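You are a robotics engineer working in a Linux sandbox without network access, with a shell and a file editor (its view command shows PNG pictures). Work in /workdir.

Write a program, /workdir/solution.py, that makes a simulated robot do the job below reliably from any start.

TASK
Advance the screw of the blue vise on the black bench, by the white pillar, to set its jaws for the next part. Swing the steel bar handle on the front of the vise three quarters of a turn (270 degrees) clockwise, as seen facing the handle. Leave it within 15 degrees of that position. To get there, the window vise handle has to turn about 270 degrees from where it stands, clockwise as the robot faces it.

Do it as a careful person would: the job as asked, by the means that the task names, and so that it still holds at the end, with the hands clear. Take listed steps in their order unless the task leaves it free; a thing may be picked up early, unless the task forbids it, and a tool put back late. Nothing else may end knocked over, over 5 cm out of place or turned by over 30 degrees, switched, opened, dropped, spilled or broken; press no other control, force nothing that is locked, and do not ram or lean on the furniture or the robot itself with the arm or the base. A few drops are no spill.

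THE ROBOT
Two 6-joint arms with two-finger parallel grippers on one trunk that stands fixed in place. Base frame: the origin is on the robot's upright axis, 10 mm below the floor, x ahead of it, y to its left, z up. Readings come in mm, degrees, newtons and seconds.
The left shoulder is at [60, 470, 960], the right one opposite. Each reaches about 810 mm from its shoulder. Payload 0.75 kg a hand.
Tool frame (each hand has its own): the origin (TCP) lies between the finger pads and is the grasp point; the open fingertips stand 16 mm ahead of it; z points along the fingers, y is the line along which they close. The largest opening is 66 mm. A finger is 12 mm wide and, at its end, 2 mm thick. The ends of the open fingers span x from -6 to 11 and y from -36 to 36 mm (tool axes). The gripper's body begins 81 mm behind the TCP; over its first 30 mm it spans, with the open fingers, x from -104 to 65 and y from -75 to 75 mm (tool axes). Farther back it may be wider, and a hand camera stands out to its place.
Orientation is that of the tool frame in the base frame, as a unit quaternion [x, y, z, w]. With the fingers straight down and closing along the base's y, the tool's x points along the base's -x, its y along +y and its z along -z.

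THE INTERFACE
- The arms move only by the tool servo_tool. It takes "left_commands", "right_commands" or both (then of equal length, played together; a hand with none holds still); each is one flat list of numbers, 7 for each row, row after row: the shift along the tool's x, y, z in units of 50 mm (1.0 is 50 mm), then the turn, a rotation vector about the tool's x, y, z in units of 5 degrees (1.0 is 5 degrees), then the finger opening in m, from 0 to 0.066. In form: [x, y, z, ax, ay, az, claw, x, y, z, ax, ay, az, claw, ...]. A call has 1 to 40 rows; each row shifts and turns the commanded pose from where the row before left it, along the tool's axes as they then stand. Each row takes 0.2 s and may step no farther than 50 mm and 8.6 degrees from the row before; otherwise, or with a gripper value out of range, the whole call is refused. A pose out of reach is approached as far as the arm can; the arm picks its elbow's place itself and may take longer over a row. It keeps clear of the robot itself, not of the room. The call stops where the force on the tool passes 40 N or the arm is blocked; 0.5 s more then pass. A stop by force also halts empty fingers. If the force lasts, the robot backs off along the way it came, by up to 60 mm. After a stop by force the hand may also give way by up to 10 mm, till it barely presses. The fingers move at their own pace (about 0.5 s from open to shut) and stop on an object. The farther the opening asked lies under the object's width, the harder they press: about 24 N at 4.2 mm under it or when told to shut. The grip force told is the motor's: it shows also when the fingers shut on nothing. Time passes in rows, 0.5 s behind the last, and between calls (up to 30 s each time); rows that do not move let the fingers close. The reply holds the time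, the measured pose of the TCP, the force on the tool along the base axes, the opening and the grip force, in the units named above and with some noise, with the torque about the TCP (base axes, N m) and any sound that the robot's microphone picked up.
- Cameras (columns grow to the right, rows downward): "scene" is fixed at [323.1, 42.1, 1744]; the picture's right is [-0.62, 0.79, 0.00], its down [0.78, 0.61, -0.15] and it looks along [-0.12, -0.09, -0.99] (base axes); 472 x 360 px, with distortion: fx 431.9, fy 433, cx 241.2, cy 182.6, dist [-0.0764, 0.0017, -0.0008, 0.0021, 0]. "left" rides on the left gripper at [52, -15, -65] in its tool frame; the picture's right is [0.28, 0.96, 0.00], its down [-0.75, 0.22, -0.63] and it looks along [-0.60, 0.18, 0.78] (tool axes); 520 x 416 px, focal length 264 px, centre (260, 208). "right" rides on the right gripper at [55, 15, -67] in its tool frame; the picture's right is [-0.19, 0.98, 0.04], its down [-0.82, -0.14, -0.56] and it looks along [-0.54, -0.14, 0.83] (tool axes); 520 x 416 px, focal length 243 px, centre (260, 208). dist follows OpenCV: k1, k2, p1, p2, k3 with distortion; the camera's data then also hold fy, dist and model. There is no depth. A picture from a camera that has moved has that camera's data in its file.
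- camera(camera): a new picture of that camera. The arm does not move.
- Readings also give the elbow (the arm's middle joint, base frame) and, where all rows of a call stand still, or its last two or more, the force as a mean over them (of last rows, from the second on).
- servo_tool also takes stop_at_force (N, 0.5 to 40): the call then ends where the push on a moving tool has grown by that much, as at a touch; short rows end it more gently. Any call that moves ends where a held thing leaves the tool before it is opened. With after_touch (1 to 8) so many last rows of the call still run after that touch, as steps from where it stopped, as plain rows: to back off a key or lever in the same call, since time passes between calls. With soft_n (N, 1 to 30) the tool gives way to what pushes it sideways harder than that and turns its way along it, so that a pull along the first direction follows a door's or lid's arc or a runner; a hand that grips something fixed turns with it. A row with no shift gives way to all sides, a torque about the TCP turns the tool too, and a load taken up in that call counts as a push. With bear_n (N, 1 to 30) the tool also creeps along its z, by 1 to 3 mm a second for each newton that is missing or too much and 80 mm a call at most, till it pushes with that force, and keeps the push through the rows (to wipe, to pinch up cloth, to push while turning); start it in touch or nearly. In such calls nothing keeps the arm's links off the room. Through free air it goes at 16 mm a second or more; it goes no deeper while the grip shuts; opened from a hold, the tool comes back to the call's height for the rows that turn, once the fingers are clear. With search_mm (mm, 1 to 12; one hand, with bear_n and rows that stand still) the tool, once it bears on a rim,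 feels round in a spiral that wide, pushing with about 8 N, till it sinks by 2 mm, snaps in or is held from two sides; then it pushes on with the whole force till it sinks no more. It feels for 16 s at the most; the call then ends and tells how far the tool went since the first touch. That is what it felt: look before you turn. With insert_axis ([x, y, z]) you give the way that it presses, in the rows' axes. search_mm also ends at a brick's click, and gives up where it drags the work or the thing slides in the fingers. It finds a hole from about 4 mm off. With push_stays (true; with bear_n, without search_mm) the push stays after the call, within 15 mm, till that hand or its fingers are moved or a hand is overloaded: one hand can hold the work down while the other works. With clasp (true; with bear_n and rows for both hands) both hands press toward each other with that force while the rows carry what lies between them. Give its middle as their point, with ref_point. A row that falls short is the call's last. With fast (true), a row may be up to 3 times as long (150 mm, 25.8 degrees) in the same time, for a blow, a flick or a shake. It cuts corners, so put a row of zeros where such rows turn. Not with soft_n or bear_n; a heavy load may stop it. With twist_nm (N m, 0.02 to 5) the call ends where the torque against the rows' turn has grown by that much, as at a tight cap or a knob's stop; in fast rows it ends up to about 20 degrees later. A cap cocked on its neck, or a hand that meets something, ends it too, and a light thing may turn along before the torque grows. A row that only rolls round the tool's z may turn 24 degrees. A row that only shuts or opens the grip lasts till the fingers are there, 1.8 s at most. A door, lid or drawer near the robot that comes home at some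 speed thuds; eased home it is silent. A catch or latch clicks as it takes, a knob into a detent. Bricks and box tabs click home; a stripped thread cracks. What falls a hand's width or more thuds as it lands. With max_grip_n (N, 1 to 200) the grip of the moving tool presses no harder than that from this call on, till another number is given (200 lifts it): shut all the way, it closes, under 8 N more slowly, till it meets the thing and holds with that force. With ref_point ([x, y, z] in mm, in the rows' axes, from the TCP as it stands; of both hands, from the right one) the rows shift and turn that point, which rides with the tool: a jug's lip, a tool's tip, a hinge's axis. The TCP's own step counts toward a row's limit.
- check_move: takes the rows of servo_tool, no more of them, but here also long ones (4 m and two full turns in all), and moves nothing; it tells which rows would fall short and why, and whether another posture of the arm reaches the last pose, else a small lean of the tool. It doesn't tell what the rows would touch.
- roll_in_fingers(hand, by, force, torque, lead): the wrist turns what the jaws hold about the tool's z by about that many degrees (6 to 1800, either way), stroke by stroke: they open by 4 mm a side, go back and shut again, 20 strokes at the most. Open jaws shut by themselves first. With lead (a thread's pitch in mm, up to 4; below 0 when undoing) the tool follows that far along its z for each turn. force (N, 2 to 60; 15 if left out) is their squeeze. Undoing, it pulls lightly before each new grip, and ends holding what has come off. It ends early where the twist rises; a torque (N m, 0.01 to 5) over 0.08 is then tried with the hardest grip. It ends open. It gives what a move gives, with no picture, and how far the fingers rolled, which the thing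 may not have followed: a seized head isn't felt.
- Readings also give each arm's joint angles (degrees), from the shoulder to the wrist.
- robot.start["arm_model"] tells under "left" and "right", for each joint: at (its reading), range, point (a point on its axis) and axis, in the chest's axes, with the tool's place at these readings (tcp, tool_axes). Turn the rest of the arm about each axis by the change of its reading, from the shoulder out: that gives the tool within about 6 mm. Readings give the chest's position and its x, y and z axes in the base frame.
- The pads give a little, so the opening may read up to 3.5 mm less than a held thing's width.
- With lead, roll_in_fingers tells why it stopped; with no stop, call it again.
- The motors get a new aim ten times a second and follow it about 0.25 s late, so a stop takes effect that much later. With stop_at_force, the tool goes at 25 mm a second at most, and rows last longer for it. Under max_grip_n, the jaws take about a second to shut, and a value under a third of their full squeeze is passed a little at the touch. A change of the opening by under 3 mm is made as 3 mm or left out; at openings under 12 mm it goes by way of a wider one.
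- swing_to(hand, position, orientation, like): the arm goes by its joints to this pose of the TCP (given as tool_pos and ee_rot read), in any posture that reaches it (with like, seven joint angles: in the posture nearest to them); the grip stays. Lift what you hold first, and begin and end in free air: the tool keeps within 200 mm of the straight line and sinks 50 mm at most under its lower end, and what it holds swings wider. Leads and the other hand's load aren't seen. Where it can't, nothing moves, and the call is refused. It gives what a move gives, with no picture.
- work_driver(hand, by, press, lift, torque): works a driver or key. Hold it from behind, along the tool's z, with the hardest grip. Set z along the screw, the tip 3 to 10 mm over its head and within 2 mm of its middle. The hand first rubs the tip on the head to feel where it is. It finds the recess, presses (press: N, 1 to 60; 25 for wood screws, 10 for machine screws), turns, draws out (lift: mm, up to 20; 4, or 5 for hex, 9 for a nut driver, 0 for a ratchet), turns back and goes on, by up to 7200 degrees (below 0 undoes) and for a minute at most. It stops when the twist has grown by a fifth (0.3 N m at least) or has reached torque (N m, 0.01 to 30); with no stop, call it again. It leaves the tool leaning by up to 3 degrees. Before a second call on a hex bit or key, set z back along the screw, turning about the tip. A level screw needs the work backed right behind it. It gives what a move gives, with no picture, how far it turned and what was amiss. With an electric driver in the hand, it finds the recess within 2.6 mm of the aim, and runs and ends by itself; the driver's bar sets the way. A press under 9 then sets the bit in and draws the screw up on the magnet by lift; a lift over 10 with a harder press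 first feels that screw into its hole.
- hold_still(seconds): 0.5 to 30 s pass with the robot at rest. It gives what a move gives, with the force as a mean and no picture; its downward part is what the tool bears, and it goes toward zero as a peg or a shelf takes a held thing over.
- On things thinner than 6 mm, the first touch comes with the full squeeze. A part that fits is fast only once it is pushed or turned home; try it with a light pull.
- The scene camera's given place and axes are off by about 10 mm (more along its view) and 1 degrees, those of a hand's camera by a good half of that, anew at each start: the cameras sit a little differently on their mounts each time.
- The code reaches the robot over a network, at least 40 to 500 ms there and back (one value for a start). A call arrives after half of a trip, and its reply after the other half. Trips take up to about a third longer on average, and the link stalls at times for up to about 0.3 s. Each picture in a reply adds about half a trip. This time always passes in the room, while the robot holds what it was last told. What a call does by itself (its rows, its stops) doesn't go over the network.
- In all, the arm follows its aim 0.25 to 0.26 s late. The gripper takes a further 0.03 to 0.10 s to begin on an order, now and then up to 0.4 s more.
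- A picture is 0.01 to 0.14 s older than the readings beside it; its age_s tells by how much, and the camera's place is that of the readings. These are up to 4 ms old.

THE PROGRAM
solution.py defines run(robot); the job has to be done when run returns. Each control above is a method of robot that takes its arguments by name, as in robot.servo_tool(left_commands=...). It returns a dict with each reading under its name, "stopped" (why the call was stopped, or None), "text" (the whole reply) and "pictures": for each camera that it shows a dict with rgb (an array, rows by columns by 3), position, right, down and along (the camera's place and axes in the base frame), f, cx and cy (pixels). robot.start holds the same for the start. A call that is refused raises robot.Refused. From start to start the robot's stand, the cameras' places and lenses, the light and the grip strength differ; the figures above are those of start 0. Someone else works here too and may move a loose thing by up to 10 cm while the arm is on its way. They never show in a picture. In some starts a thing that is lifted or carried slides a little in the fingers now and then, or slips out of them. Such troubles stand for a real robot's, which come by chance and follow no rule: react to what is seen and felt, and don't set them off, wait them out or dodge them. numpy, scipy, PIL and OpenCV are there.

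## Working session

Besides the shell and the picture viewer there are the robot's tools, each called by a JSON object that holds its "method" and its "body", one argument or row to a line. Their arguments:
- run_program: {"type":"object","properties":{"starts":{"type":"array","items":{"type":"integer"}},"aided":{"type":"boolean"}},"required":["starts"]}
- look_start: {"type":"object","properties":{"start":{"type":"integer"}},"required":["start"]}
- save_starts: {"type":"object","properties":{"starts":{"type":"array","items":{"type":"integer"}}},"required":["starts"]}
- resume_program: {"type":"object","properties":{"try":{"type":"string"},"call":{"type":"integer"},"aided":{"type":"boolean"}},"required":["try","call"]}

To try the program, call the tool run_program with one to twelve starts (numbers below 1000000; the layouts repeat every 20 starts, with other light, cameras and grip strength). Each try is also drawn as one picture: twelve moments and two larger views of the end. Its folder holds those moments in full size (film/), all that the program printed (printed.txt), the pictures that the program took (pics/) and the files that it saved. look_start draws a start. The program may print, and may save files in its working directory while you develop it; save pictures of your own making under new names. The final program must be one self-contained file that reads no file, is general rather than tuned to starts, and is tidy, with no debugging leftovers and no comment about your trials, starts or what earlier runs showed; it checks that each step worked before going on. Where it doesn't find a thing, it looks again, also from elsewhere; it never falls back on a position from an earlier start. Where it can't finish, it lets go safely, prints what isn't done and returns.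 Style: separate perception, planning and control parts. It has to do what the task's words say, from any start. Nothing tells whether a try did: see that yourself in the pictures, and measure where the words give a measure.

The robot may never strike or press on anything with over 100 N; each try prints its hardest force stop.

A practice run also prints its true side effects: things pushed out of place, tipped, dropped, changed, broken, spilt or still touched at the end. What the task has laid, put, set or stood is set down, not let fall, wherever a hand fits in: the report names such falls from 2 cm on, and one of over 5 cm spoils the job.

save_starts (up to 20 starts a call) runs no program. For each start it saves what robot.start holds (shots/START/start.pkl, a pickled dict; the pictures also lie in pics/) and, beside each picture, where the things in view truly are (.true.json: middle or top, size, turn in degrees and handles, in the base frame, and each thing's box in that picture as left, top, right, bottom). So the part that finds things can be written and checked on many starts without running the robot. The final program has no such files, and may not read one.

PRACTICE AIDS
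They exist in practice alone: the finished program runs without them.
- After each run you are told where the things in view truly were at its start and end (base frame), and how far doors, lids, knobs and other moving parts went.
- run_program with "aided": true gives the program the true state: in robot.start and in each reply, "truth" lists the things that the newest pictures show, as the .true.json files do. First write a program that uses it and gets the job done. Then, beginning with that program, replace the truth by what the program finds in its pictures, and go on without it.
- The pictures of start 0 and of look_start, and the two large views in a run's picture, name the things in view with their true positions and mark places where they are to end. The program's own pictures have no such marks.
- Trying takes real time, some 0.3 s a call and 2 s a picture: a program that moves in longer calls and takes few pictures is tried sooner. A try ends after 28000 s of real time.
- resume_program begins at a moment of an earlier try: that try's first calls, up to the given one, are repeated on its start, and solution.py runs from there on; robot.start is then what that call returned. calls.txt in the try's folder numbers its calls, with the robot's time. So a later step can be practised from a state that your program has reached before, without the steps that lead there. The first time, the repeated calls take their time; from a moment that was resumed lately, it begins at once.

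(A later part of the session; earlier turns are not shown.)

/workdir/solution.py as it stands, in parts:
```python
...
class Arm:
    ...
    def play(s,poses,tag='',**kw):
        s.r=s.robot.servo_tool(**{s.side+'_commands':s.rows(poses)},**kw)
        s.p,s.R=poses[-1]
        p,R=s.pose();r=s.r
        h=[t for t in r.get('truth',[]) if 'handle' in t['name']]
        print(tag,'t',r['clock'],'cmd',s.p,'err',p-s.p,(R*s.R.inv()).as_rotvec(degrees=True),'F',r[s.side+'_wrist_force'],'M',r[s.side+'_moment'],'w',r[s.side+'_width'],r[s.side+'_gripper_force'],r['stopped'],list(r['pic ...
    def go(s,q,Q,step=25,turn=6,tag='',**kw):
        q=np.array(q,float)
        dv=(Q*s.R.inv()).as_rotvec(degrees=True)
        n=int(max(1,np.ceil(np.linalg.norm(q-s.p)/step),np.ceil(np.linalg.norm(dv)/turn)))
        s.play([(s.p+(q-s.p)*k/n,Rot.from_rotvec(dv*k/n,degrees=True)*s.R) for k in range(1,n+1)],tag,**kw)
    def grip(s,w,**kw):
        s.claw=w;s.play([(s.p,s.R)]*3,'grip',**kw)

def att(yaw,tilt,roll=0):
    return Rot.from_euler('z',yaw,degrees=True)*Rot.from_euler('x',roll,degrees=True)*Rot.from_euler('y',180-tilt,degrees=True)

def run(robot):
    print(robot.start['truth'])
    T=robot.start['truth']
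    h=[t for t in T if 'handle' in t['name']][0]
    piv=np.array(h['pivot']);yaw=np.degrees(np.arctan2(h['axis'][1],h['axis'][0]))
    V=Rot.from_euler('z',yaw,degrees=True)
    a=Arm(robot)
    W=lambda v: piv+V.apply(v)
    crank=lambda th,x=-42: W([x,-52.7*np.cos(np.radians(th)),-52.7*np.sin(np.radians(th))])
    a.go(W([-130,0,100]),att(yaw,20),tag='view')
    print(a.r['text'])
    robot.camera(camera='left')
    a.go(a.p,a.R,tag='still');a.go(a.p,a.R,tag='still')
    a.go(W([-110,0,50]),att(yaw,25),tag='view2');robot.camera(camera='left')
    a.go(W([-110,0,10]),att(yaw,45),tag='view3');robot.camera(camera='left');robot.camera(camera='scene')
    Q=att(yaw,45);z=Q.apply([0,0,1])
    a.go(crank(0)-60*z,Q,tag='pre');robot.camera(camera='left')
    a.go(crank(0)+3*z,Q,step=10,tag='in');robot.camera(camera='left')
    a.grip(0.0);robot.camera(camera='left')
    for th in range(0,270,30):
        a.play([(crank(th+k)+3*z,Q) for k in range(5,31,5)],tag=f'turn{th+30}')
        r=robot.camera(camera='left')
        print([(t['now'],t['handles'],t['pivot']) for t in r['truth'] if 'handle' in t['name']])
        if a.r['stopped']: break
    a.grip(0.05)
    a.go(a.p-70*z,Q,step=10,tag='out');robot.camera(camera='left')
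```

View /workdir/runs/003_start0/film.png

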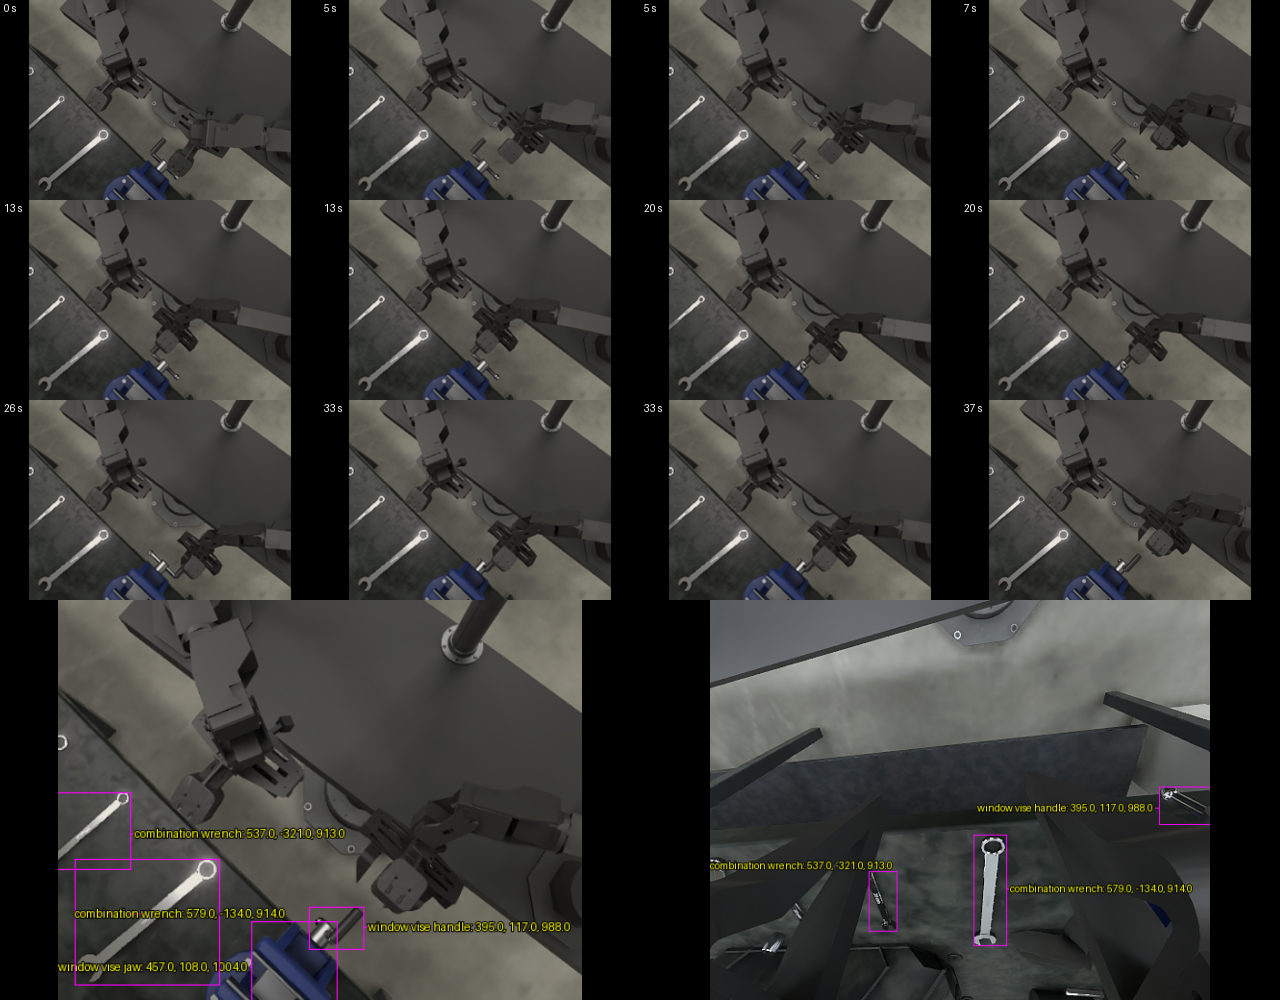

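```bash
cd /workdir/runs/003_start0; sed -n 2,32p printed.txt | cut -c1-260; ls pics; head -5 calls.txt | cut -c1-200
cat > /workdir/tmp/mont.py <<'E'
import sys,numpy as np
from PIL import Image
def mont(ims,cols,out,scale=1):
    ims=[np.array(Image.open(i).convert('RGB')) if isinstance(i,str) else i for i in ims]
    H=max(i.shape[0] for i in ims);W=max(i.shape[1] for i in ims)
    M=np.zeros((H*((len(ims)+cols-1)//cols),W*cols,3),np.uint8)
    for k,i in enumerate(ims): M[k//cols*H:k//cols*H+i.shape[0],k%cols*W:k%cols*W+i.shape[1]]=i
    im=Image.fromarray(M)
    if scale!=1: im=im.resize((int(im.width*scale),int(im.height*scale)),Image.LANCZOS)
    im.save(out)
if __name__=='__main__': mont(sys.argv[2:],int(sys.argv[1]),'/workdir/tmp/a.png')
E
python3 /workdir/tmp/mont.py 3 $(ls pics/*left.png | sed -n '2,7p;10p;13p;17p')
```

```text
view t 1.4 cmd [ 266.6  126.9 1075. ] err [ 0.1 -3.  -5.8] [0.9 0.6 0.3] F [7.7, -15.1, 7.7] M [0.3, 0.23, 0.08] w 66.0 0.0 None [] (0.0, [[356.0, 65.0, 975.0]])
clock: 1.4
left_tool_pos: [266.7, 123.9, 1069.2]
left_ee_rot: [0.048, 0.985, -0.001, 0.168]
left_wrist_force: [7.7, -15.1, 7.7]
left_moment: [0.3, 0.23, 0.08]
left_width: 66.0
left_gripper_force: 0.0
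left_joint angles: [67.7, 2.0, 0.0, 87.9, -17.5, 81.8, 63.3]
left_elbow: [87.0, 405.0, 1257.9]
right_tool_pos: [266.8, -113.0, 1079.1]
right_ee_rot: [0.001, 1.0, -0.005, -0.003]
right_wrist_force: [-0.4, -1.8, -2.2]
right_moment: [0.07, -0.11, 0.02]
right_width: 66.0
right_gripper_force: 0.0
right_joint angles: [59.9, 11.3, 0.0, 71.8, 0.0, 97.7, 59.9]
right_elbow: [118.9, -369.0, 1243.1]
left joints allow a turn about the tool's z of: [230.0, -110.0]
chest position: [-0.0, 0.1, 960.1]
chest axes: [[1.0, 0.0, 0.0], [0.0, 1.0, 0.0], [0.0, 0.0, 1.0]]
still t 2.6 cmd [ 266.6  126.9 1075. ] err [ 0.1 -2.5 -6.1] [0.9 0.5 0.3] F [7.0, -16.0, 7.3] M [0.31, 0.26, 0.08] w 66.0 0.1 None [] (0.0, [[356.0, 65.0, 975.0]])
still t 3.5 cmd [ 266.6  126.9 1075. ] err [ 0.1 -2.5 -6.1] [0.9 0.5 0.3] F [7.4, -15.6, 6.1] M [0.3, 0.26, 0.11] w 66.0 0.0 None [] (0.0, [[356.0, 65.0, 975.0]])
view2 t 4.8 cmd [ 286.5  124.9 1025. ] err [-1.8 -1.5  4.3] [-0.3  0.  -0.1] F [1.1, -4.9, 6.3] M [0.28, 0.25, 0.16] w 66.0 0.1 None [] (0.0, [[356.0, 65.0, 975.0]])
view3 t 6.6 cmd [286.5 124.9 985. ] err [-0.6  0.3  5.7] [-0.7  0.2  0.3] F [1.2, -3.7, 5.5] M [0.26, 0.08, 0.32] w 66.0 0.0 None [] (0.0, [[356.0, 65.0, 975.0]])
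pre t 8.5 cmd [ 306.7   70.  1017.4] err [-2.2  2.   2.2] [-0.2 -0.1 -0.3] F [-4.1, 14.3, -3.5] M [-0.25, -0.12, -0.28] w 66.0 0.1 None [] (0.0, [[356.0, 65.0, 975.0]])
in t 11.0 cmd [351.1  65.5 972.9] err [-1.3  1.2  2.6] [-0.   0.1  0.1] F [-4.6, 10.4, 1.2] M [0.3, 0.13, 0.35] w 66.0 0.1 None [] (0.0, [[356.0, 65.0, 975.0]])
grip t 13.0 cmd [351.1  65.5 972.9] err [-2.8 -6.5  2.6] [-0.7 -0.2 -1.3] F [1.9, -3.9, -0.7] M [-0.09, -0.04, -0.22] w 14.8 24.0 None [] (-0.0, [[356.0, 65.0, 975.0]])
turn30 t 15.2 cmd [351.8  72.6 946.5] err [ -3.  -12.2  13. ] [-1.3 -1.  -1.9] F [5.6, -18.5, 7.4] M [0.54, 0.13, 0.41] w 14.5 23.8 None [] (15.1, [[357.0, 67.0, 961.0]])
[(15.1, [[357.0, 67.0, 961.0]], [396.0, 114.0, 975.0])]
turn60 t 17.4 cmd [353.7  91.7 927.2] err [-4.2 -8.9 -2.7] [ 0.4  0.2 -1.7] F [6.1, -15.3, -0.7] M [0.3, 0.1, -0.04] w 13.8 24.0 None [] (58.9, [[360.0, 90.0, 930.0]])
000_left.json
000_left.png
000_right.json
000_right.png
000_scene.json
000_scene.png
002_left.json
002_left.png
006_left.json
006_left.png
009_left.json
009_left.png
010_scene.json
010_scene.png
012_left.json
012_left.png
014_left.json
014_left.png
017_left.json
017_left.png
019_left.json
019_left.png
021_left.json
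021_left.png
024_left.json
024_left.png
026_left.json
026_left.png
028_left.json
028_left.png
031_left.json
031_left.png
033_left.json
033_left.png
035_left.json
035_left.png
038_left.json
038_left.png
041_left.json
041_left.png
1 1.4 s servo_tool
2 1.6 s camera
3 2.6 s servo_tool
4 3.5 s servo_tool
5 4.8 s servo_tool
```

View /workdir/tmp/a.png

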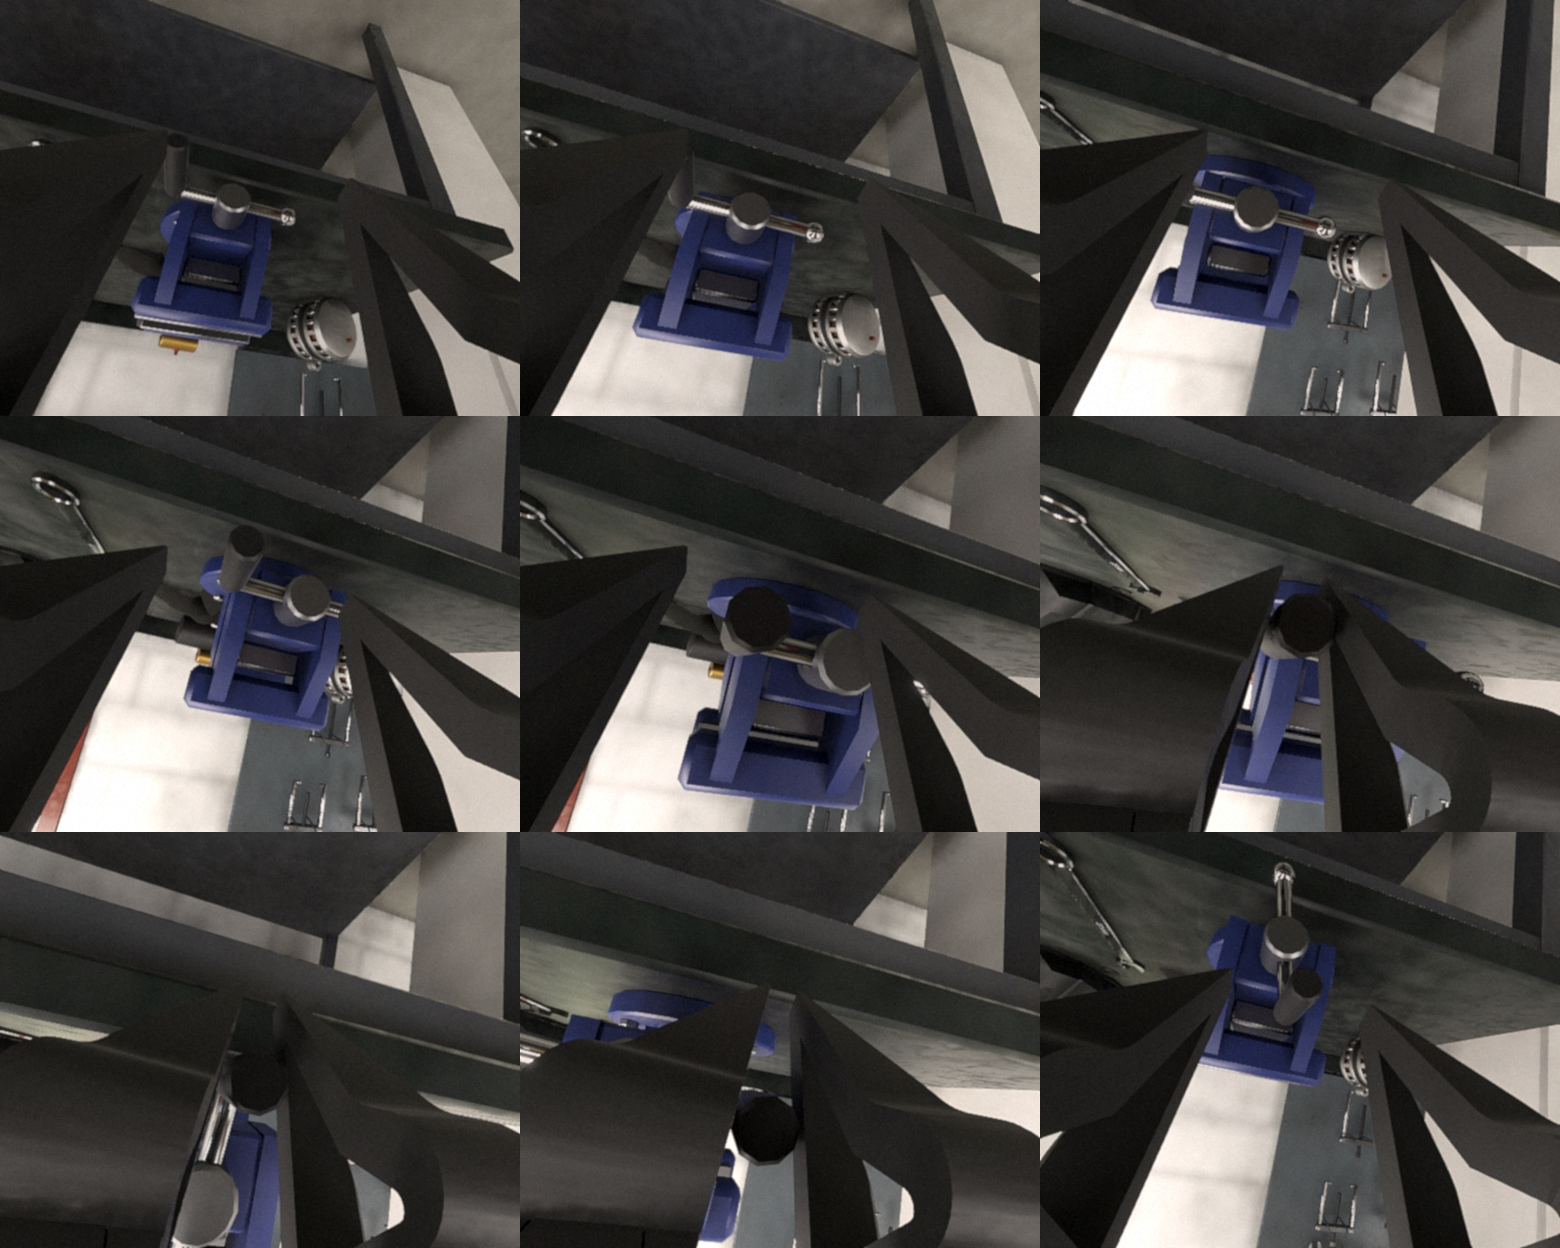

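```bash
cd /workdir; python3 - <<'E'
s=open('solution.py').read()
s=s[:s.index('def run(robot)')]
open('tmp/lib0.py','w').write(s)
s+='''
def run(robot):
    T=robot.start['truth']
    h=[t for t in T if 'handle' in t['name']][0]
    piv=np.array(h['pivot']);yaw=np.degrees(np.arctan2(h['axis'][1],h['axis'][0]))
    V=Rot.from_euler('z',yaw,degrees=True)
    a=Arm(robot);b=Arm(robot,'right')
    b.go([270,-330,1130],b.R,tag='park')
    shots=[]
    def snap(tag,cam='left'):
        r=robot.camera(camera=cam);t=[t for t in r['truth'] if 'handle' in t['name']]
        print('   ',tag,[(q['now'],q['handles']) for q in t])
        shots.append(dict(tag=tag,cam=cam,reply=r,truth=t[0] if t else None));pickle.dump(shots,open('shots.pkl','wb'))
        return t[0]['now']
    W=lambda v: piv+V.apply(v)
    crank=lambda th,x=-42: W([x+th/72,-52.7*np.cos(np.radians(th)),-52.7*np.sin(np.radians(th))])
    a.go(W([-130,0,120]),att(yaw,25),tag='view');snap('far');snap('scene','scene')
    a.go(W([-40,130,110]),att(yaw-60,20),tag='side');snap('side')
    a.go(W([-90,60,90]),att(yaw-20,25),tag='side2');snap('side2')
    a.go(W([-110,0,60]),att(yaw,35),tag='view2');snap('near')
    th=0
    for k in range(3):
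        Q=att(yaw,45,-45);z=Q.apply([0,0,1])
        a.go(crank(th)-70*z,Q,tag='pre');snap('pre')
        a.go(crank(th)+3*z,Q,step=10,tag='in')
        a.grip(0.0);snap('held')
        d=90*(k+1)-th
        for j in range(3):
            P=[]
            for i in range(1,7):
                u=d*(6*j+i)/18;Q=att(yaw,45,-45+u);P.append((crank(th+u)+Q.apply([0,0,3]),Q))
            a.play(P,tag=f'turn{th+u:.0f}')
            print('      ',a.r['left_joint angles'])
            if a.r['stopped']: return
        snap('held')
        a.grip(0.066)
        a.go(a.p-Q.apply([0,0,70]),Q,step=15,tag='out');th=snap('post')
    a.go(W([-120,0,100]),att(yaw,35),tag='view2');snap('end')
'''
open('solution.py','w').write(s)
E
```

```text
(no output)
```

{"method": "run_program", "body": {
  "starts": [7,9,15,4],
  "aided": true
}}

```text
start 7: the program crashed; ended at 55 s after 40 calls; force stops 0; side effects: none; picture: runs/004_start7/film.png
truly, at the start (base frame, mm): window vise handle middle [383.0, 158.0, 962.0], turned to 0.0 degrees (shut 0.0, open 3600.0); window vise jaw middle [444.0, 178.0, 991.0], slid to 0.0 (shut 0.0, open 50.0); combination wrench middle [620.0, -28.0, 901.0], turned 2.0 degrees; combination wrench middle [653.0, -174.0, 900.0], turned 62.0 degrees
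truly, at the end (base frame, mm): window vise handle middle [383.0, 174.0, 948.0], turned to 98.2 degrees (shut 0.0, open 3600.0); window vise jaw middle [445.0, 178.0, 991.0], slid to 1.4 (shut 0.0, open 50.0); combination wrench middle [620.0, -28.0, 901.0], turned 2.0 degrees; combination wrench middle [601.0, -410.0, 900.0], turned 39.0 degrees
truly, parts that move: window vise handle turns from 0 (shut) to 3600 (open) degrees: 0 at the start, 0 to 98.2 on the way, 98.2 at the end; window vise jaw slides from 0 (shut) to 50 (open) mm: 0 at the start, 0 to 1.4 on the way, 1.4 at the end
8.2, [[352.0, 176.0, 910.0]])]
turn125 t 38.4 cmd [345.  197.9 917.1] err [-49.4  25.2  39.3] [3.9 0.4 0.2] F [-3.5, 12.1, -1.6] M [-0.17, 0.02, -0.25] w 0.0 26.2 None [] (98.2, [[352.0, 176.0, 910.0]])
       [68.1, -11.2, 0.0, 136.3, -60.6, 46.7, 120.5]
turn153 t 40.3 cmd [343.7 215.2 935.8] err [-48.8  24.1  40.8] [3.7 0.3 0.1] F [-3.9, 12.8, -2.1] M [-0.18, -0.02, -0.27] w 0.0 26.0 None [] (98.2, [[352.0, 176.0, 910.0]])
       [70.6, -4.8, 0.0, 124.8, -50.8, 69.5, 93.9]
turn180 t 42.2 cmd [343.4 221.9 960.3] err [-48.9  22.4  40.6] [3.9 0.7 0.2] F [-2.5, 13.5, -1.9] M [-0.3, 0.17, -0.14] w 0.0 25.9 None [] (98.2, [[352.0, 176.0, 910.0]])
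       [72.5, 5.0, 0.0, 113.9, -51.3, 90.7, 74.8]
    held [(98.2, [[352.0, 176.0, 910.0]])]
grip t 44.3 cmd [343.4 221.9 960.3] err [-48.9  21.9  41.2] [3.9 0.5 0.4] F [-2.6, 9.4, -1.5] M [-0.06, 0.21, 0.02] w 66.0 0.1 None [] (98.2, [[352.0, 176.0, 910.0]])
out t 46.0 cmd [297.1 187.5 999.9] err [-47.2  19.6  39.4] [3.9 0.1 0.2] F [-1.6, 15.6, -2.4] M [-0.24, -0.08, -0.28] w 66.0 0.0 None [] (98.2, [[352.0, 176.0, 910.0]])
    post [(98.2, [[352.0, 176.0, 910.0]])]
pre t 49.8 cmd [292.  205.2 944.8] err [-47.7  19.4  39.6] [4.8 0.6 0.2] F [0.5, -13.0, 1.0] M [0.11, -0.05, 0.31] w 66.0 0.0 None [] (98.2, [[352.0, 176.0, 910.0]])
    pre [(98.2, [[352.0, 176.0, 910.0]])]
in t 52.4 cmd [347.1 174.1 908.3] err [-50.5  27.2  38.8] [4.1 0.4 0.1] F [-6.9, 10.2, 1.4] M [0.04, -0.18, 0.33] w 66.0 0.0 None [] (98.2, [[352.0, 176.0, 910.0]])
grip t 54.1 cmd [347.1 174.1 908.3] err [-50.1  26.4  38.7] [4.2 0.5 0.1] F [-7.0, 10.5, -0.5] M [0.09, -0.32, 0.14] w 0.0 24.0 None [] (98.2, [[352.0, 176.0, 910.0]])
    held [(98.2, [[352.0, 176.0, 910.0]])]
Traceback (most recent call last):
  File "solution.py", line 65, in run
    a.play(P,tag=f'turn{th+u:.0f}')
    ~~~~~~^^^^^^^^^^^^^^^^^^^^^^^^^
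  File "solution.py", line 18, in play
    s.r=s.robot.servo_tool(**{s.side+'_commands':s.rows(poses)},**kw)
        ~~~~~~~~~~~~~~~~~~^^^^^^^^^^^^^^^^^^^^^^^^^^^^^^^^^^^^^^^^^^^
Refused: row 1 steps farther than a row can; nothing moved

start 9: the program crashed; ended at 63 s after 40 calls; force stops 0; side effects: none; picture: runs/004_start9/film.png
truly, at the start (base frame, mm): window vise handle middle [449.0, 57.0, 970.0], turned to 0.0 degrees (shut 0.0, open 3600.0); window vise jaw middle [512.0, 70.0, 1000.0], slid to 0.0 (shut 0.0, open 50.0); combination wrench middle [644.0, -307.0, 908.0], turned 12.0 degrees; combination wrench middle [675.0, -189.0, 909.0], turned -11.0 degrees
truly, at the end (base frame, mm): window vise handle middle [451.0, 72.0, 956.0], turned to 91.9 degrees (shut 0.0, open 3600.0); window vise jaw middle [514.0, 70.0, 1000.0], slid to 1.3 (shut 0.0, open 50.0); combination wrench middle [675.0, -189.0, 909.0], turned -11.0 degrees; oily rag middle [807.0, -20.0, 919.0], its own corners [[713.0, -11.0, 906.0], [827.0, 15.0, 906.0], [931.0, -41.0, 906.0], [764.0, -123.0, 906.0]], 53% lying open; combination wrench middle [644.0, -307.0, 908.0], turned 12.0 degrees
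truly, parts that move: window vise handle turns from 0 (shut) to 3600 (open) degrees: 0 at the start, 0 to 91.9 on the way, 91.9 at the end; window vise jaw slides from 0 (shut) to 50 (open) mm: 0 at the start, 0 to 1.3 on the way, 1.3 at the end
 [(91.9, [[421.0, 74.0, 918.0]])]
turn121 t 45.1 cmd [417.3  98.5 922.9] err [-32.8  27.1  22.5] [ 4.1 -0.   0.3] F [-5.6, 14.4, -0.9] M [-0.17, -0.03, -0.29] w 0.0 23.0 None [] (91.9, [[421.0, 74.0, 918.0]])
       [59.7, 10.0, 0.0, 112.4, -58.6, 38.5, 105.4]
turn151 t 47.1 cmd [418.1 118.2 942.1] err [-33.3  25.6  23.6] [3.9 0.3 0.4] F [-6.5, 14.2, -1.2] M [-0.25, 0.03, -0.2] w 0.0 23.2 None [] (91.9, [[421.0, 74.0, 918.0]])
       [63.4, 16.1, 0.0, 99.6, -52.5, 65.5, 78.9]
turn180 t 49.1 cmd [418.7 125.9 968.5] err [-32.9  22.9  24.5] [3.8 0.5 0.5] F [-5.4, 17.1, -0.2] M [-0.29, 0.15, -0.19] w 0.0 23.0 None [] (91.9, [[421.0, 74.0, 918.0]])
       [66.5, 25.7, 0.0, 86.5, -58.4, 89.2, 58.2]
    held [(91.9, [[421.0, 74.0, 918.0]])]
grip t 52.0 cmd [418.7 125.9 968.5] err [-33.   22.7  25. ] [4.2 0.5 0.5] F [1.0, -1.6, 1.1] M [-0.18, 0.18, -0.14] w 65.9 0.0 None [] (91.9, [[421.0, 74.0, 918.0]])
out t 53.8 cmd [ 368.5   93.1 1004.6] err [-30.3  19.7  21.6] [ 4.4 -0.   0.1] F [-4.7, 19.4, -2.9] M [-0.21, -0.11, -0.3] w 65.9 0.0 None [] (91.9, [[421.0, 74.0, 918.0]])
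    post [(91.9, [[421.0, 74.0, 918.0]])]
pre t 58.1 cmd [365.5 109.5 952.3] err [-32.3  20.5  15.1] [5.2 0.4 0.4] F [5.6, -15.7, -3.2] M [0.07, -0.16, 0.35] w 65.9 0.1 None [] (91.9, [[421.0, 74.0, 918.0]])
    pre [(91.9, [[421.0, 74.0, 918.0]])]
in t 60.8 cmd [416.4  72.  915.8] err [-34.5  26.7  21.8] [4.2 0.1 0.2] F [-8.4, 9.0, 4.4] M [-0.01, -0.19, 0.29] w 65.9 0.1 None [] (91.9, [[421.0, 74.0, 918.0]])
grip t 62.6 cmd [416.4  72.  915.8] err [-34.2  26.6  21.5] [ 4.4 -0.   0.2] F [-8.8, 12.0, 1.5] M [0.02, -0.28, 0.14] w 0.0 25.6 None [] (91.9, [[421.0, 74.0, 918.0]])
    held [(91.9, [[421.0, 74.0, 918.0]])]
Traceback (most recent call last):
  File "solution.py", line 65, in run
    a.play(P,tag=f'turn{th+u:.0f}')
    ~~~~~~^^^^^^^^^^^^^^^^^^^^^^^^^
  File "solution.py", line 18, in play
    s.r=s.robot.servo_tool(**{s.side+'_commands':s.rows(poses)},**kw)
        ~~~~~~~~~~~~~~~~~~^^^^^^^^^^^^^^^^^^^^^^^^^^^^^^^^^^^^^^^^^^^
Refused: row 1 steps farther than a row can; nothing moved

start 15: the program crashed; ended at 58 s after 40 calls; force stops 0; side effects: none; picture: runs/004_start15/film.png
truly, at the start (base frame, mm): window vise handle middle [359.0, 138.0, 971.0], turned to 0.0 degrees (shut 0.0, open 3600.0); window vise jaw middle [420.0, 158.0, 1000.0], slid to 0.0 (shut 0.0, open 50.0); combination wrench middle [611.0, -67.0, 910.0], turned 18.0 degrees; combination wrench middle [638.0, -234.0, 909.0], turned 71.0 degrees
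truly, at the end (base frame, mm): window vise handle middle [359.0, 146.0, 958.0], turned to 65.9 degrees (shut 0.0, open 3600.0); window vise jaw middle [421.0, 158.0, 1000.0], slid to 0.9 (shut 0.0, open 50.0); combination wrench middle [611.0, -67.0, 910.0], turned 18.0 degrees; combination wrench middle [638.0, -234.0, 909.0], turned 71.0 degrees; combination wrench middle [632.0, -395.0, 910.0], turned -1.0 degrees
truly, parts that move: window vise handle turns from 0 (shut) to 3600 (open) degrees: 0 at the start, 0 to 65.9 on the way, 65.9 at the end; window vise jaw slides from 0 (shut) to 50 (open) mm: 0 at the start, 0 to 0.9 on the way, 0.9 at the end
, 127.0, 923.0]])]
turn104 t 39.7 cmd [323.4 160.1 917.7] err [-56.7  33.3  42.7] [-0.1  0.   0.3] F [-1.0, 12.9, -2.6] M [-0.24, 0.04, -0.32] w 0.0 17.7 None [] (65.9, [[331.0, 127.0, 923.0]])
       [76.8, -5.3, 0.0, 128.3, -54.2, 58.4, 116.8]
turn142 t 41.7 cmd [320.6 190.2 936.7] err [-54.8  34.3  40.9] [-0.1  0.1  0.4] F [-1.3, 14.2, -1.6] M [-0.34, 0.15, -0.19] w 0.0 18.5 None [] (65.9, [[331.0, 127.0, 923.0]])
       [77.5, 5.0, 0.0, 116.0, -47.7, 86.3, 86.5]
turn180 t 43.6 cmd [319.8 202.2 970.2] err [-53.8  34.   43.1] [-0.2  0.5  0.2] F [-2.2, 14.0, -1.7] M [-0.31, 0.25, -0.24] w 0.0 17.8 None [] (65.9, [[331.0, 127.0, 923.0]])
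       [78.0, 16.0, 0.0, 107.7, -54.6, 110.3, 60.3]
    held [(65.9, [[331.0, 127.0, 923.0]])]
grip t 45.8 cmd [319.8 202.2 970.2] err [-53.8  33.6  43.9] [0.2 0.3 0.3] F [-1.7, 11.8, 0.3] M [-0.36, 0.25, -0.23] w 65.5 0.1 None [] (65.9, [[331.0, 127.0, 923.0]])
out t 47.6 cmd [275.7 150.8 987.9] err [-52.6  32.7  43.5] [ 0.1 -0.  -0.1] F [0.1, 16.9, -1.8] M [-0.29, 0.02, -0.32] w 65.5 0.0 None [] (65.9, [[331.0, 127.0, 923.0]])
    post [(65.9, [[331.0, 127.0, 923.0]])]
pre t 52.7 cmd [271.5 155.4 957.9] err [-53.1  30.7  41.6] [1.3 0.3 0.5] F [0.7, -14.3, 1.2] M [0.12, -0.09, 0.35] w 65.5 0.1 None [] (65.9, [[331.0, 127.0, 923.0]])
    pre [(65.9, [[331.0, 127.0, 923.0]])]
in t 55.5 cmd [326.8 124.8 921.4] err [-56.1  35.5  43.7] [ 0.5 -0.   0.2] F [-5.5, 11.7, 1.2] M [0.04, -0.18, 0.36] w 65.5 0.1 None [] (65.9, [[331.0, 127.0, 923.0]])
grip t 57.2 cmd [326.8 124.8 921.4] err [-55.3  33.6  44.3] [0.6 0.1 0. ] F [-3.6, 4.2, 0.3] M [0.06, -0.22, 0.39] w 0.0 17.6 None [] (65.9, [[331.0, 127.0, 923.0]])
    held [(65.9, [[331.0, 127.0, 923.0]])]
Traceback (most recent call last):
  File "solution.py", line 65, in run
    a.play(P,tag=f'turn{th+u:.0f}')
    ~~~~~~^^^^^^^^^^^^^^^^^^^^^^^^^
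  File "solution.py", line 18, in play
    s.r=s.robot.servo_tool(**{s.side+'_commands':s.rows(poses)},**kw)
        ~~~~~~~~~~~~~~~~~~^^^^^^^^^^^^^^^^^^^^^^^^^^^^^^^^^^^^^^^^^^^
Refused: row 1 steps farther than a row can; nothing moved

start 4: the program crashed; ended at 54 s after 40 calls; force stops 0; side effects: none; picture: runs/004_start4/film.png
truly, at the start (base frame, mm): window vise handle middle [442.0, 145.0, 974.0], turned to 0.0 degrees (shut 0.0, open 3600.0); window vise jaw middle [505.0, 158.0, 1003.0], slid to 0.0 (shut 0.0, open 50.0); combination wrench middle [659.0, -187.0, 912.0], turned 34.0 degrees; combination wrench middle [608.0, -355.0, 913.0], turned 46.0 degrees
truly, at the end (base frame, mm): window vise handle middle [443.0, 159.0, 960.0], turned to 92.0 degrees (shut 0.0, open 3600.0); window vise jaw middle [506.0, 158.0, 1003.0], slid to 1.3 (shut 0.0, open 50.0); combination wrench middle [655.0, -68.0, 913.0], turned -5.0 degrees; combination wrench middle [608.0, -355.0, 913.0], turned 46.0 degrees; oily rag middle [800.0, 69.0, 922.0], its own corners [[706.0, 78.0, 910.0], [819.0, 105.0, 910.0], [924.0, 49.0, 910.0], [757.0, -34.0, 910.0]], 53% lying open
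truly, parts that move: window vise handle turns from 0 (shut) to 3600 (open) degrees: 0 at the start, 0 to 92 on the way, 92 at the end; window vise jaw slides from 0 (shut) to 50 (open) mm: 0 at the start, 0 to 1.3 on the way, 1.3 at the end
 [[413.0, 161.0, 922.0]])]
turn121 t 37.7 cmd [409.4 186.6 926.9] err [-47.   30.7  40.8] [5.7 0.3 0.6] F [-5.4, 11.0, -1.8] M [-0.32, 0.07, -0.26] w 0.0 16.0 None [] (92.0, [[413.0, 161.0, 922.0]])
       [54.4, -6.8, 0.0, 128.5, -56.5, 36.4, 98.6]
turn151 t 39.5 cmd [410.2 206.2 946.1] err [-46.   28.   42.4] [5.4 0.2 0.3] F [-5.4, 12.1, -2.9] M [-0.38, 0.04, -0.22] w 0.0 16.8 None [] (92.0, [[413.0, 161.0, 922.0]])
       [59.8, -0.4, 0.0, 117.8, -54.1, 62.9, 77.2]
turn180 t 41.4 cmd [410.7 213.9 972.4] err [-45.7  25.3  42.5] [5.7 0.3 0.4] F [-5.0, 13.2, -1.5] M [-0.32, 0.16, -0.26] w 0.0 16.4 None [] (92.0, [[413.0, 161.0, 922.0]])
       [64.0, 9.0, 0.0, 108.2, -60.3, 85.7, 60.3]
    held [(92.0, [[413.0, 161.0, 922.0]])]
grip t 44.1 cmd [410.7 213.9 972.4] err [-45.6  25.4  42.9] [5.8 0.4 0.5] F [-0.1, 1.0, -0.3] M [-0.02, -0.06, -0.09] w 66.0 0.0 None [] (92.0, [[413.0, 161.0, 922.0]])
out t 45.7 cmd [ 360.5  181.1 1008.6] err [-44.6  22.2  39.8] [ 5.9 -0.2  0.3] F [-3.9, 14.0, -2.5] M [-0.25, -0.09, -0.39] w 66.0 0.0 None [] (92.0, [[413.0, 161.0, 922.0]])
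    post [(92.0, [[413.0, 161.0, 922.0]])]
pre t 49.8 cmd [357.5 197.6 956.3] err [-43.5  22.6  37.9] [6.7 0.4 0.5] F [5.7, -13.2, 1.1] M [0.19, -0.06, 0.44] w 66.0 0.1 None [] (92.0, [[413.0, 161.0, 922.0]])
    pre [(92.0, [[413.0, 161.0, 922.0]])]
in t 52.2 cmd [408.4 160.1 919.8] err [-47.2  30.6  39.6] [5.8 0.1 0.4] F [-9.9, 7.9, 0.9] M [0.0, -0.17, 0.32] w 66.0 0.1 None [] (92.0, [[413.0, 161.0, 922.0]])
grip t 53.9 cmd [408.4 160.1 919.8] err [-46.3  30.   39.3] [6.  0.1 0.4] F [-10.4, 7.5, 0.9] M [-0.02, -0.27, 0.39] w 0.0 16.3 None [] (92.0, [[413.0, 161.0, 922.0]])
    held [(92.0, [[413.0, 161.0, 922.0]])]
Traceback (most recent call last):
  File "solution.py", line 65, in run
    a.play(P,tag=f'turn{th+u:.0f}')
    ~~~~~~^^^^^^^^^^^^^^^^^^^^^^^^^
  File "solution.py", line 18, in play
    s.r=s.robot.servo_tool(**{s.side+'_commands':s.rows(poses)},**kw)
        ~~~~~~~~~~~~~~~~~~^^^^^^^^^^^^^^^^^^^^^^^^^^^^^^^^^^^^^^^^^^^
Refused: row 1 steps farther than a row can; nothing moved
```

```bash
cd /workdir/runs; for s in 4 15; do sed -n 1,38p 004_start$s/printed.txt | sed 's/ None \[\].*//; s/ M \[[^]]*\]//' | cut -c1-170; done; ls 004_start4
```

```text
park t 2.4 cmd [ 270. -330. 1130.] err [ 5.   2.2 -0.9] [ 0.1  0.6 -0. ] F [10.8, 7.1, 6.9] w 66.0 0.1
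view t 4.0 cmd [ 317.   161.6 1094. ] err [ 1.  -2.3 -6.9] [0.8 1.  0. ] F [9.1, -14.8, 6.5] w 66.0 0.0
    far [(0.0, [[411.0, 107.0, 974.0]])]
    scene [(0.0, [[411.0, 107.0, 974.0]])]
side t 7.3 cmd [ 409.6  289.8 1084. ] err [-2.6  1.5  0.8] [-0.6 -0.2  0.4] F [-13.3, 3.9, -9.0] w 66.0 0.0
    side [(0.0, [[411.0, 107.0, 974.0]])]
side2 t 9.6 cmd [ 358.2  220.8 1064. ] err [ 2.5 -0.1 -3.8] [-0.   0.6 -0. ] F [11.1, -9.3, 4.8] w 66.0 0.0
    side2 [(0.0, [[411.0, 107.0, 974.0]])]
view2 t 11.2 cmd [ 337.   161.2 1034. ] err [-1.3  4.4  2.8] [-0.6 -0.  -0. ] F [-5.4, 12.7, -5.9] w 66.0 0.0
    near [(0.0, [[411.0, 107.0, 974.0]])]
pre t 13.8 cmd [ 355.2  143.1 1009. ] err [ 0.8 -1.9 -2.1] [-0.1  0.3  0.5] F [4.8, -10.8, -0.2] w 66.0 0.0
    pre [(0.0, [[411.0, 107.0, 974.0]])]
in t 16.2 cmd [406.  105.6 972.5] err [-2.7  2.6  3.4] [-0.2 -0.2  0.3] F [-10.3, 8.7, 1.0] w 66.0 0.0
grip t 18.1 cmd [406.  105.6 972.5] err [-0.2  4.1 -1.3] [-0.   0.5  0.6] F [-6.0, 12.1, 0.2] w 16.1 21.1
    held [(0.0, [[411.0, 107.0, 974.0]])]
turn30 t 20.1 cmd [406.6 113.6 945.6] err [-0.6 -1.   3.2] [-0.6 -0.2 -0.6] F [-0.9, 7.2, 0.1] w 16.1 21.2
       [56.9, 12.0, 0.0, 109.5, -59.0, 33.6, 105.4]
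turn60 t 22.0 cmd [407.4 134.  926.3] err [-1.  -2.1 -0.5] [-0.6  0.2 -0.9] F [0.6, 7.5, -0.8] w 16.1 21.1
       [60.9, 21.2, 0.0, 100.0, -55.5, 57.3, 83.7]
turn90 t 23.8 cmd [408.4 161.3 919.8] err [-0.6  2.3 -4.3] [-0.3  1.   0.4] F [-2.8, 14.5, 0.6] w 15.7 21.3
       [62.9, 30.9, 0.0, 93.2, -60.0, 78.7, 68.0]
    held [(91.8, [[413.0, 161.0, 922.0]])]
grip t 26.5 cmd [408.4 161.3 919.8] err [-0.5  2.6 -4.3] [-0.1  1.1  0.4] F [-1.4, 3.9, -0.5] w 65.8 0.1
out t 28.2 cmd [358.2 127.3 954.8] err [  0.7   2.6 -13.9] [ 1.9  0.3 -0.2] F [0.8, 1.8, -8.9] w 65.8 0.0
    post [(92.0, [[413.0, 161.0, 922.0]])]
pre t 32.5 cmd [357.5 197.6 956.3] err [ 0.6 -5.7 -2.4] [6.2 0.5 0.2] F [7.7, -12.4, -3.6] w 65.8 0.1
    pre [(92.0, [[413.0, 161.0, 922.0]])]
in t 33.8 cmd [408.4 160.1 919.8] err [-46.7  30.4  37.6] [5.7 0.1 0.2] F [-8.8, 8.3, 0.8] w 65.8 0.0
grip t 35.4 cmd [408.4 160.1 919.8] err [-45.9  29.1  39.4] [ 6.1 -0.5 -0.3] F [-1.2, 5.6, 6.1] w 0.0 16.4
    held [(92.0, [[413.0, 161.0, 922.0]])]
turn121 t 37.7 cmd [409.4 186.6 926.9] err [-47.   30.7  40.8] [5.7 0.3 0.6] F [-5.4, 11.0, -1.8] w 0.0 16.0
       [54.4, -6.8, 0.0, 128.5, -56.5, 36.4, 98.6]
turn151 t 39.5 cmd [410.2 206.2 946.1] err [-46.   28.   42.4] [5.4 0.2 0.3] F [-5.4, 12.1, -2.9] w 0.0 16.8
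       [59.8, -0.4, 0.0, 117.8, -54.1, 62.9, 77.2]
turn180 t 41.4 cmd [410.7 213.9 972.4] err [-45.7  25.3  42.5] [5.7 0.3 0.4] F [-5.0, 13.2, -1.5] w 0.0 16.4
       [64.0, 9.0, 0.0, 108.2, -60.3, 85.7, 60.3]
    held [(92.0, [[413.0, 161.0, 922.0]])]
grip t 44.1 cmd [410.7 213.9 972.4] err [-45.6  25.4  42.9] [5.8 0.4 0.5] F [-0.1, 1.0, -0.3] w 66.0 0.0
park t 2.6 cmd [ 270. -330. 1130.] err [ 3.   1.8 -0.6] [ 0.2  0.1 -0. ] F [9.9, 7.9, 8.2] w 66.0 0.1
view t 4.4 cmd [ 233.8  137.6 1091. ] err [-0.1 -1.9 -4.2] [0.8 0.5 0.2] F [4.7, -17.3, 7.5] w 66.0 0.0
    far [(0.0, [[334.0, 96.0, 971.0]])]
    scene [(0.0, [[334.0, 96.0, 971.0]])]
side t 8.2 cmd [ 308.9  276.8 1081. ] err [ 2.  -1.9 -0.7] [-0.4  0.2 -0. ] F [8.5, -7.7, 5.0] w 66.0 0.0
    side [(0.0, [[334.0, 96.0, 971.0]])]
side2 t 10.8 cmd [ 266.9  201.7 1061. ] err [-0.6  3.3  0.7] [-0.6 -0.2 -0. ] F [-4.2, 10.3, -9.4] w 66.0 0.0
    side2 [(0.0, [[334.0, 96.0, 971.0]])]
view2 t 12.7 cmd [ 253.7  139.9 1031. ] err [-1.7  2.4  2. ] [-0.5  0.1 -0.2] F [-2.1, 14.2, -6.7] w 66.0 0.0
    near [(0.0, [[334.0, 96.0, 971.0]])]
pre t 15.5 cmd [ 274.   124.3 1006. ] err [-0.3 -2.2  0.2] [ 0.3 -0.2  0.3] F [0.9, -11.4, 1.1] w 66.0 0.1
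    pre [(0.0, [[334.0, 96.0, 971.0]])]
in t 18.2 cmd [329.4  93.7 969.5] err [-2.5  2.9  3. ] [-0.   0.   0.2] F [-7.8, 11.8, 1.3] w 66.0 0.1
grip t 20.0 cmd [329.4  93.7 969.5] err [ 0.7  8.6 -9. ] [0.1 1.7 2. ] F [-7.0, 14.1, 0.7] w 13.9 22.9
    held [(-0.0, [[334.0, 96.0, 971.0]])]
turn30 t 22.3 cmd [328.9 101.7 942.6] err [-4.3  3.2  1.2] [-0.8  0.4  0.4] F [-7.9, 18.2, -0.4] w 13.4 22.5
       [70.6, 10.4, 0.0, 112.7, -58.7, 48.6, 121.5]
turn60 t 24.3 cmd [327.  122.  923.3] err [-6.6 -1.9 -2.5] [-0.6  0.7 -0.5] F [-6.5, 13.8, -2.2] w 13.5 22.8
       [72.6, 21.2, 0.0, 100.8, -49.9, 70.2, 95.4]
turn90 t 26.3 cmd [324.4 149.2 916.8] err [-7.5 -3.4 -9. ] [-0.2  2.1 -1. ] F [-5.0, 11.7, -5.5] w 13.5 23.4
       [73.5, 31.7, 0.0, 93.1, -50.5, 89.6, 75.5]
    held [(65.9, [[331.0, 127.0, 923.0]])]
grip t 28.4 cmd [324.4 149.2 916.8] err [-2.3  0.4 -2.4] [ 0.6  0.5 -0.2] F [-2.3, 10.0, -2.3] w 66.0 0.0
out t 30.2 cmd [279.1 109.  951.8] err [1.1 2.  2.3] [-0.1 -0.3 -0. ] F [-2.8, 19.3, 0.6] w 66.0 0.0
    post [(65.9, [[331.0, 127.0, 923.0]])]
pre t 34.3 cmd [271.5 155.4 957.9] err [ 0.3 -2.3  1.7] [1.  0.4 0.2] F [1.7, -13.9, -3.8] w 66.0 0.0
    pre [(65.9, [[331.0, 127.0, 923.0]])]
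in t 35.7 cmd [326.8 124.8 921.4] err [-55.   28.3  38.2] [0.9 0.4 0.3] F [3.1, -14.6, -3.0] w 66.0 0.1
grip t 37.4 cmd [326.8 124.8 921.4] err [-55.1  28.8  37.9] [0.8 0.3 0.3] F [2.3, -12.2, -4.8] w 0.0 18.1
    held [(65.9, [[331.0, 127.0, 923.0]])]
turn104 t 39.7 cmd [323.4 160.1 917.7] err [-56.7  33.3  42.7] [-0.1  0.   0.3] F [-1.0, 12.9, -2.6] w 0.0 17.7
       [76.8, -5.3, 0.0, 128.3, -54.2, 58.4, 116.8]
turn142 t 41.7 cmd [320.6 190.2 936.7] err [-54.8  34.3  40.9] [-0.1  0.1  0.4] F [-1.3, 14.2, -1.6] w 0.0 18.5
       [77.5, 5.0, 0.0, 116.0, -47.7, 86.3, 86.5]
turn180 t 43.6 cmd [319.8 202.2 970.2] err [-53.8  34.   43.1] [-0.2  0.5  0.2] F [-2.2, 14.0, -1.7] w 0.0 17.8
       [78.0, 16.0, 0.0, 107.7, -54.6, 110.3, 60.3]
    held [(65.9, [[331.0, 127.0, 923.0]])]
grip t 45.8 cmd [319.8 202.2 970.2] err [-53.8  33.6  43.9] [0.2 0.3 0.3] F [-1.7, 11.8, 0.3] w 65.5 0.1
calls.txt
film
film.png
pics
printed.txt
shots.pkl
solution.py
```

```bash
cd /workdir; sed -n 20,28p runs/004_start4/calls.txt; python3 - <<'E'
import pickle
S=pickle.load(open('runs/004_start4/shots.pkl','rb'))
print([s['tag'] for s in S]); print(S[9]['reply']['text'][:900]); print(S[9]['reply'].keys())
s=open('tmp/lib0.py').read()
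s+='''
def run(robot):
    rows=[0,0,0.18,0,0,0,0.066]*8
    print(robot.start['text'][:400])
    r=robot.check_move(left_commands=rows);print({k:v for k,v in r.items() if k not in('pictures','truth')})
    r=robot.servo_tool(left_commands=rows);print(r['text']);print(r.keys())
'''
open('solution.py','w').write(s)
E
```

```text
20 26.5 s servo_tool
21 28.2 s servo_tool
22 28.3 s camera
23 32.5 s servo_tool
24 32.6 s camera
25 33.8 s servo_tool
26 35.4 s servo_tool
27 35.5 s camera
28 37.7 s servo_tool
['far', 'scene', 'side', 'side2', 'near', 'pre', 'held', 'held', 'post', 'pre', 'held', 'held', 'post', 'pre', 'held']
taken
dict_keys(['stopped', 'text', 'taken', 'truth', 'pictures'])
```

{"method": "resume_program", "body": {
  "try": "004_start4",
  "call": 23,
  "aided": true
}}

```text
start 4: the program ran to its end; ended at 34 s after 2 calls; force stops 0; side effects: none; picture: runs/005_start4/film.png
truly, at the start (base frame, mm): window vise handle middle [442.0, 145.0, 974.0], turned to 0.0 degrees (shut 0.0, open 3600.0); window vise jaw middle [505.0, 158.0, 1003.0], slid to 0.0 (shut 0.0, open 50.0); combination wrench middle [659.0, -187.0, 912.0], turned 34.0 degrees; combination wrench middle [608.0, -355.0, 913.0], turned 46.0 degrees
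truly, at the end (base frame, mm): window vise handle middle [443.0, 159.0, 960.0], turned to 92.0 degrees (shut 0.0, open 3600.0); window vise jaw middle [506.0, 158.0, 1003.0], slid to 1.3 (shut 0.0, open 50.0); combination wrench middle [655.0, -68.0, 913.0], turned -5.0 degrees; combination wrench middle [608.0, -355.0, 913.0], turned 46.0 degrees
truly, parts that move: window vise handle turns from 0 (shut) to 3600 (open) degrees: 0 at the start, 0 to 92 on the way, 92 at the end; window vise jaw slides from 0 (shut) to 50 (open) mm: 0 at the start, 0 to 1.3 on the way, 1.3 at the end
clock: 32.5
left_tool_pos: [358.2, 192.0, 953.8]
left_ee_rot: [-0.122, 0.874, -0.309, 0.354]
left_wrist_force: [8.7, -12.3, -3.3]
left_moment: [0.02, -0.04, 0.11]
left_width: 65.8
left_gripper_force: 0.0
left_joint angles: [49.6, -7.1, 0.0, 138.8, -115.8, 15.0, 175.0]
left_elbow: [74.0, 453.0, 1264.9]
left hand out of reach, approached as far as the arm can: row 16 (row 16: joint 6 at its end (1 i
{'stopped': None, 'text': 'left hand would fall short: row 2, 4, 6, 8 (row 2: joint 6 at its end (1 is at the shoulder); short by 10.0 mm and 0.0 degrees; another posture of the arm reaches the last pose)', 'left hand would fall short': 'row 2, 4, 6, 8 (row 2: joint 6 at its end (1 is at the shoulder); short by 10.0 mm and 0.0 degrees; another posture of the arm reaches the last pose)'}
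clock: 33.7
left_tool_pos: [361.3, 190.3, 957.2]
left_ee_rot: [-0.121, 0.872, -0.312, 0.357]
left_wrist_force: [-9.6, 8.0, -0.6]
left_moment: [0.05, -0.33, 0.24]
left_width: 65.8
left_gripper_force: 0.0
left_joint angles: [49.3, -7.0, 0.0, 138.2, -116.5, 14.8, 175.4]
left_elbow: [74.8, 453.0, 1265.0]
left hand out of reach, approached as far as the arm can: row 2 (row 2: joint 6 at its end (1 is at the shoulder); short by 10.0 mm and 0.0 degrees)
right_tool_pos: [275.6, -328.5, 1129.0]
right_ee_rot: [0.001, 1.0, -0.004, -0.008]
right_wrist_force: [10.0, 7.0, 6.1]
right_moment: [0.13, -0.26, -0.05]
right_width: 66.0
right_gripper_force: 0.0
right_joint angles: [33.2, -17.2, 0.0, 94.8, 0.2, 103.4, 33.2]
right_elbow: [33.0, -486.8, 1264.1]
left joints allow a turn about the tool's z of: [350.0, 0.0]
chest position: [0.0, 0.1, 960.0]
chest axes: [[1.0, 0.0, 0.0], [0.0, 1.0, 0.0], [0.0, 0.0, 1.0]]
dict_keys(['stopped', 'text', 'clock', 'left_tool_pos', 'left_ee_rot', 'left_wrist_force', 'left_moment', 'left_width', 'left_gripper_force', 'left_joint angles', 'left_elbow', 'left hand out of reach, approached as far as the arm can', 'right_tool_pos', 'right_ee_rot', 'right_wrist_force', 'right_moment', 'right_width', 'right_gripper_force', 'right_joint angles', 'right_elbow', "left joints allow a turn about the tool's z of", 'chest position', 'chest axes', 'truth', 'pictures'])
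```

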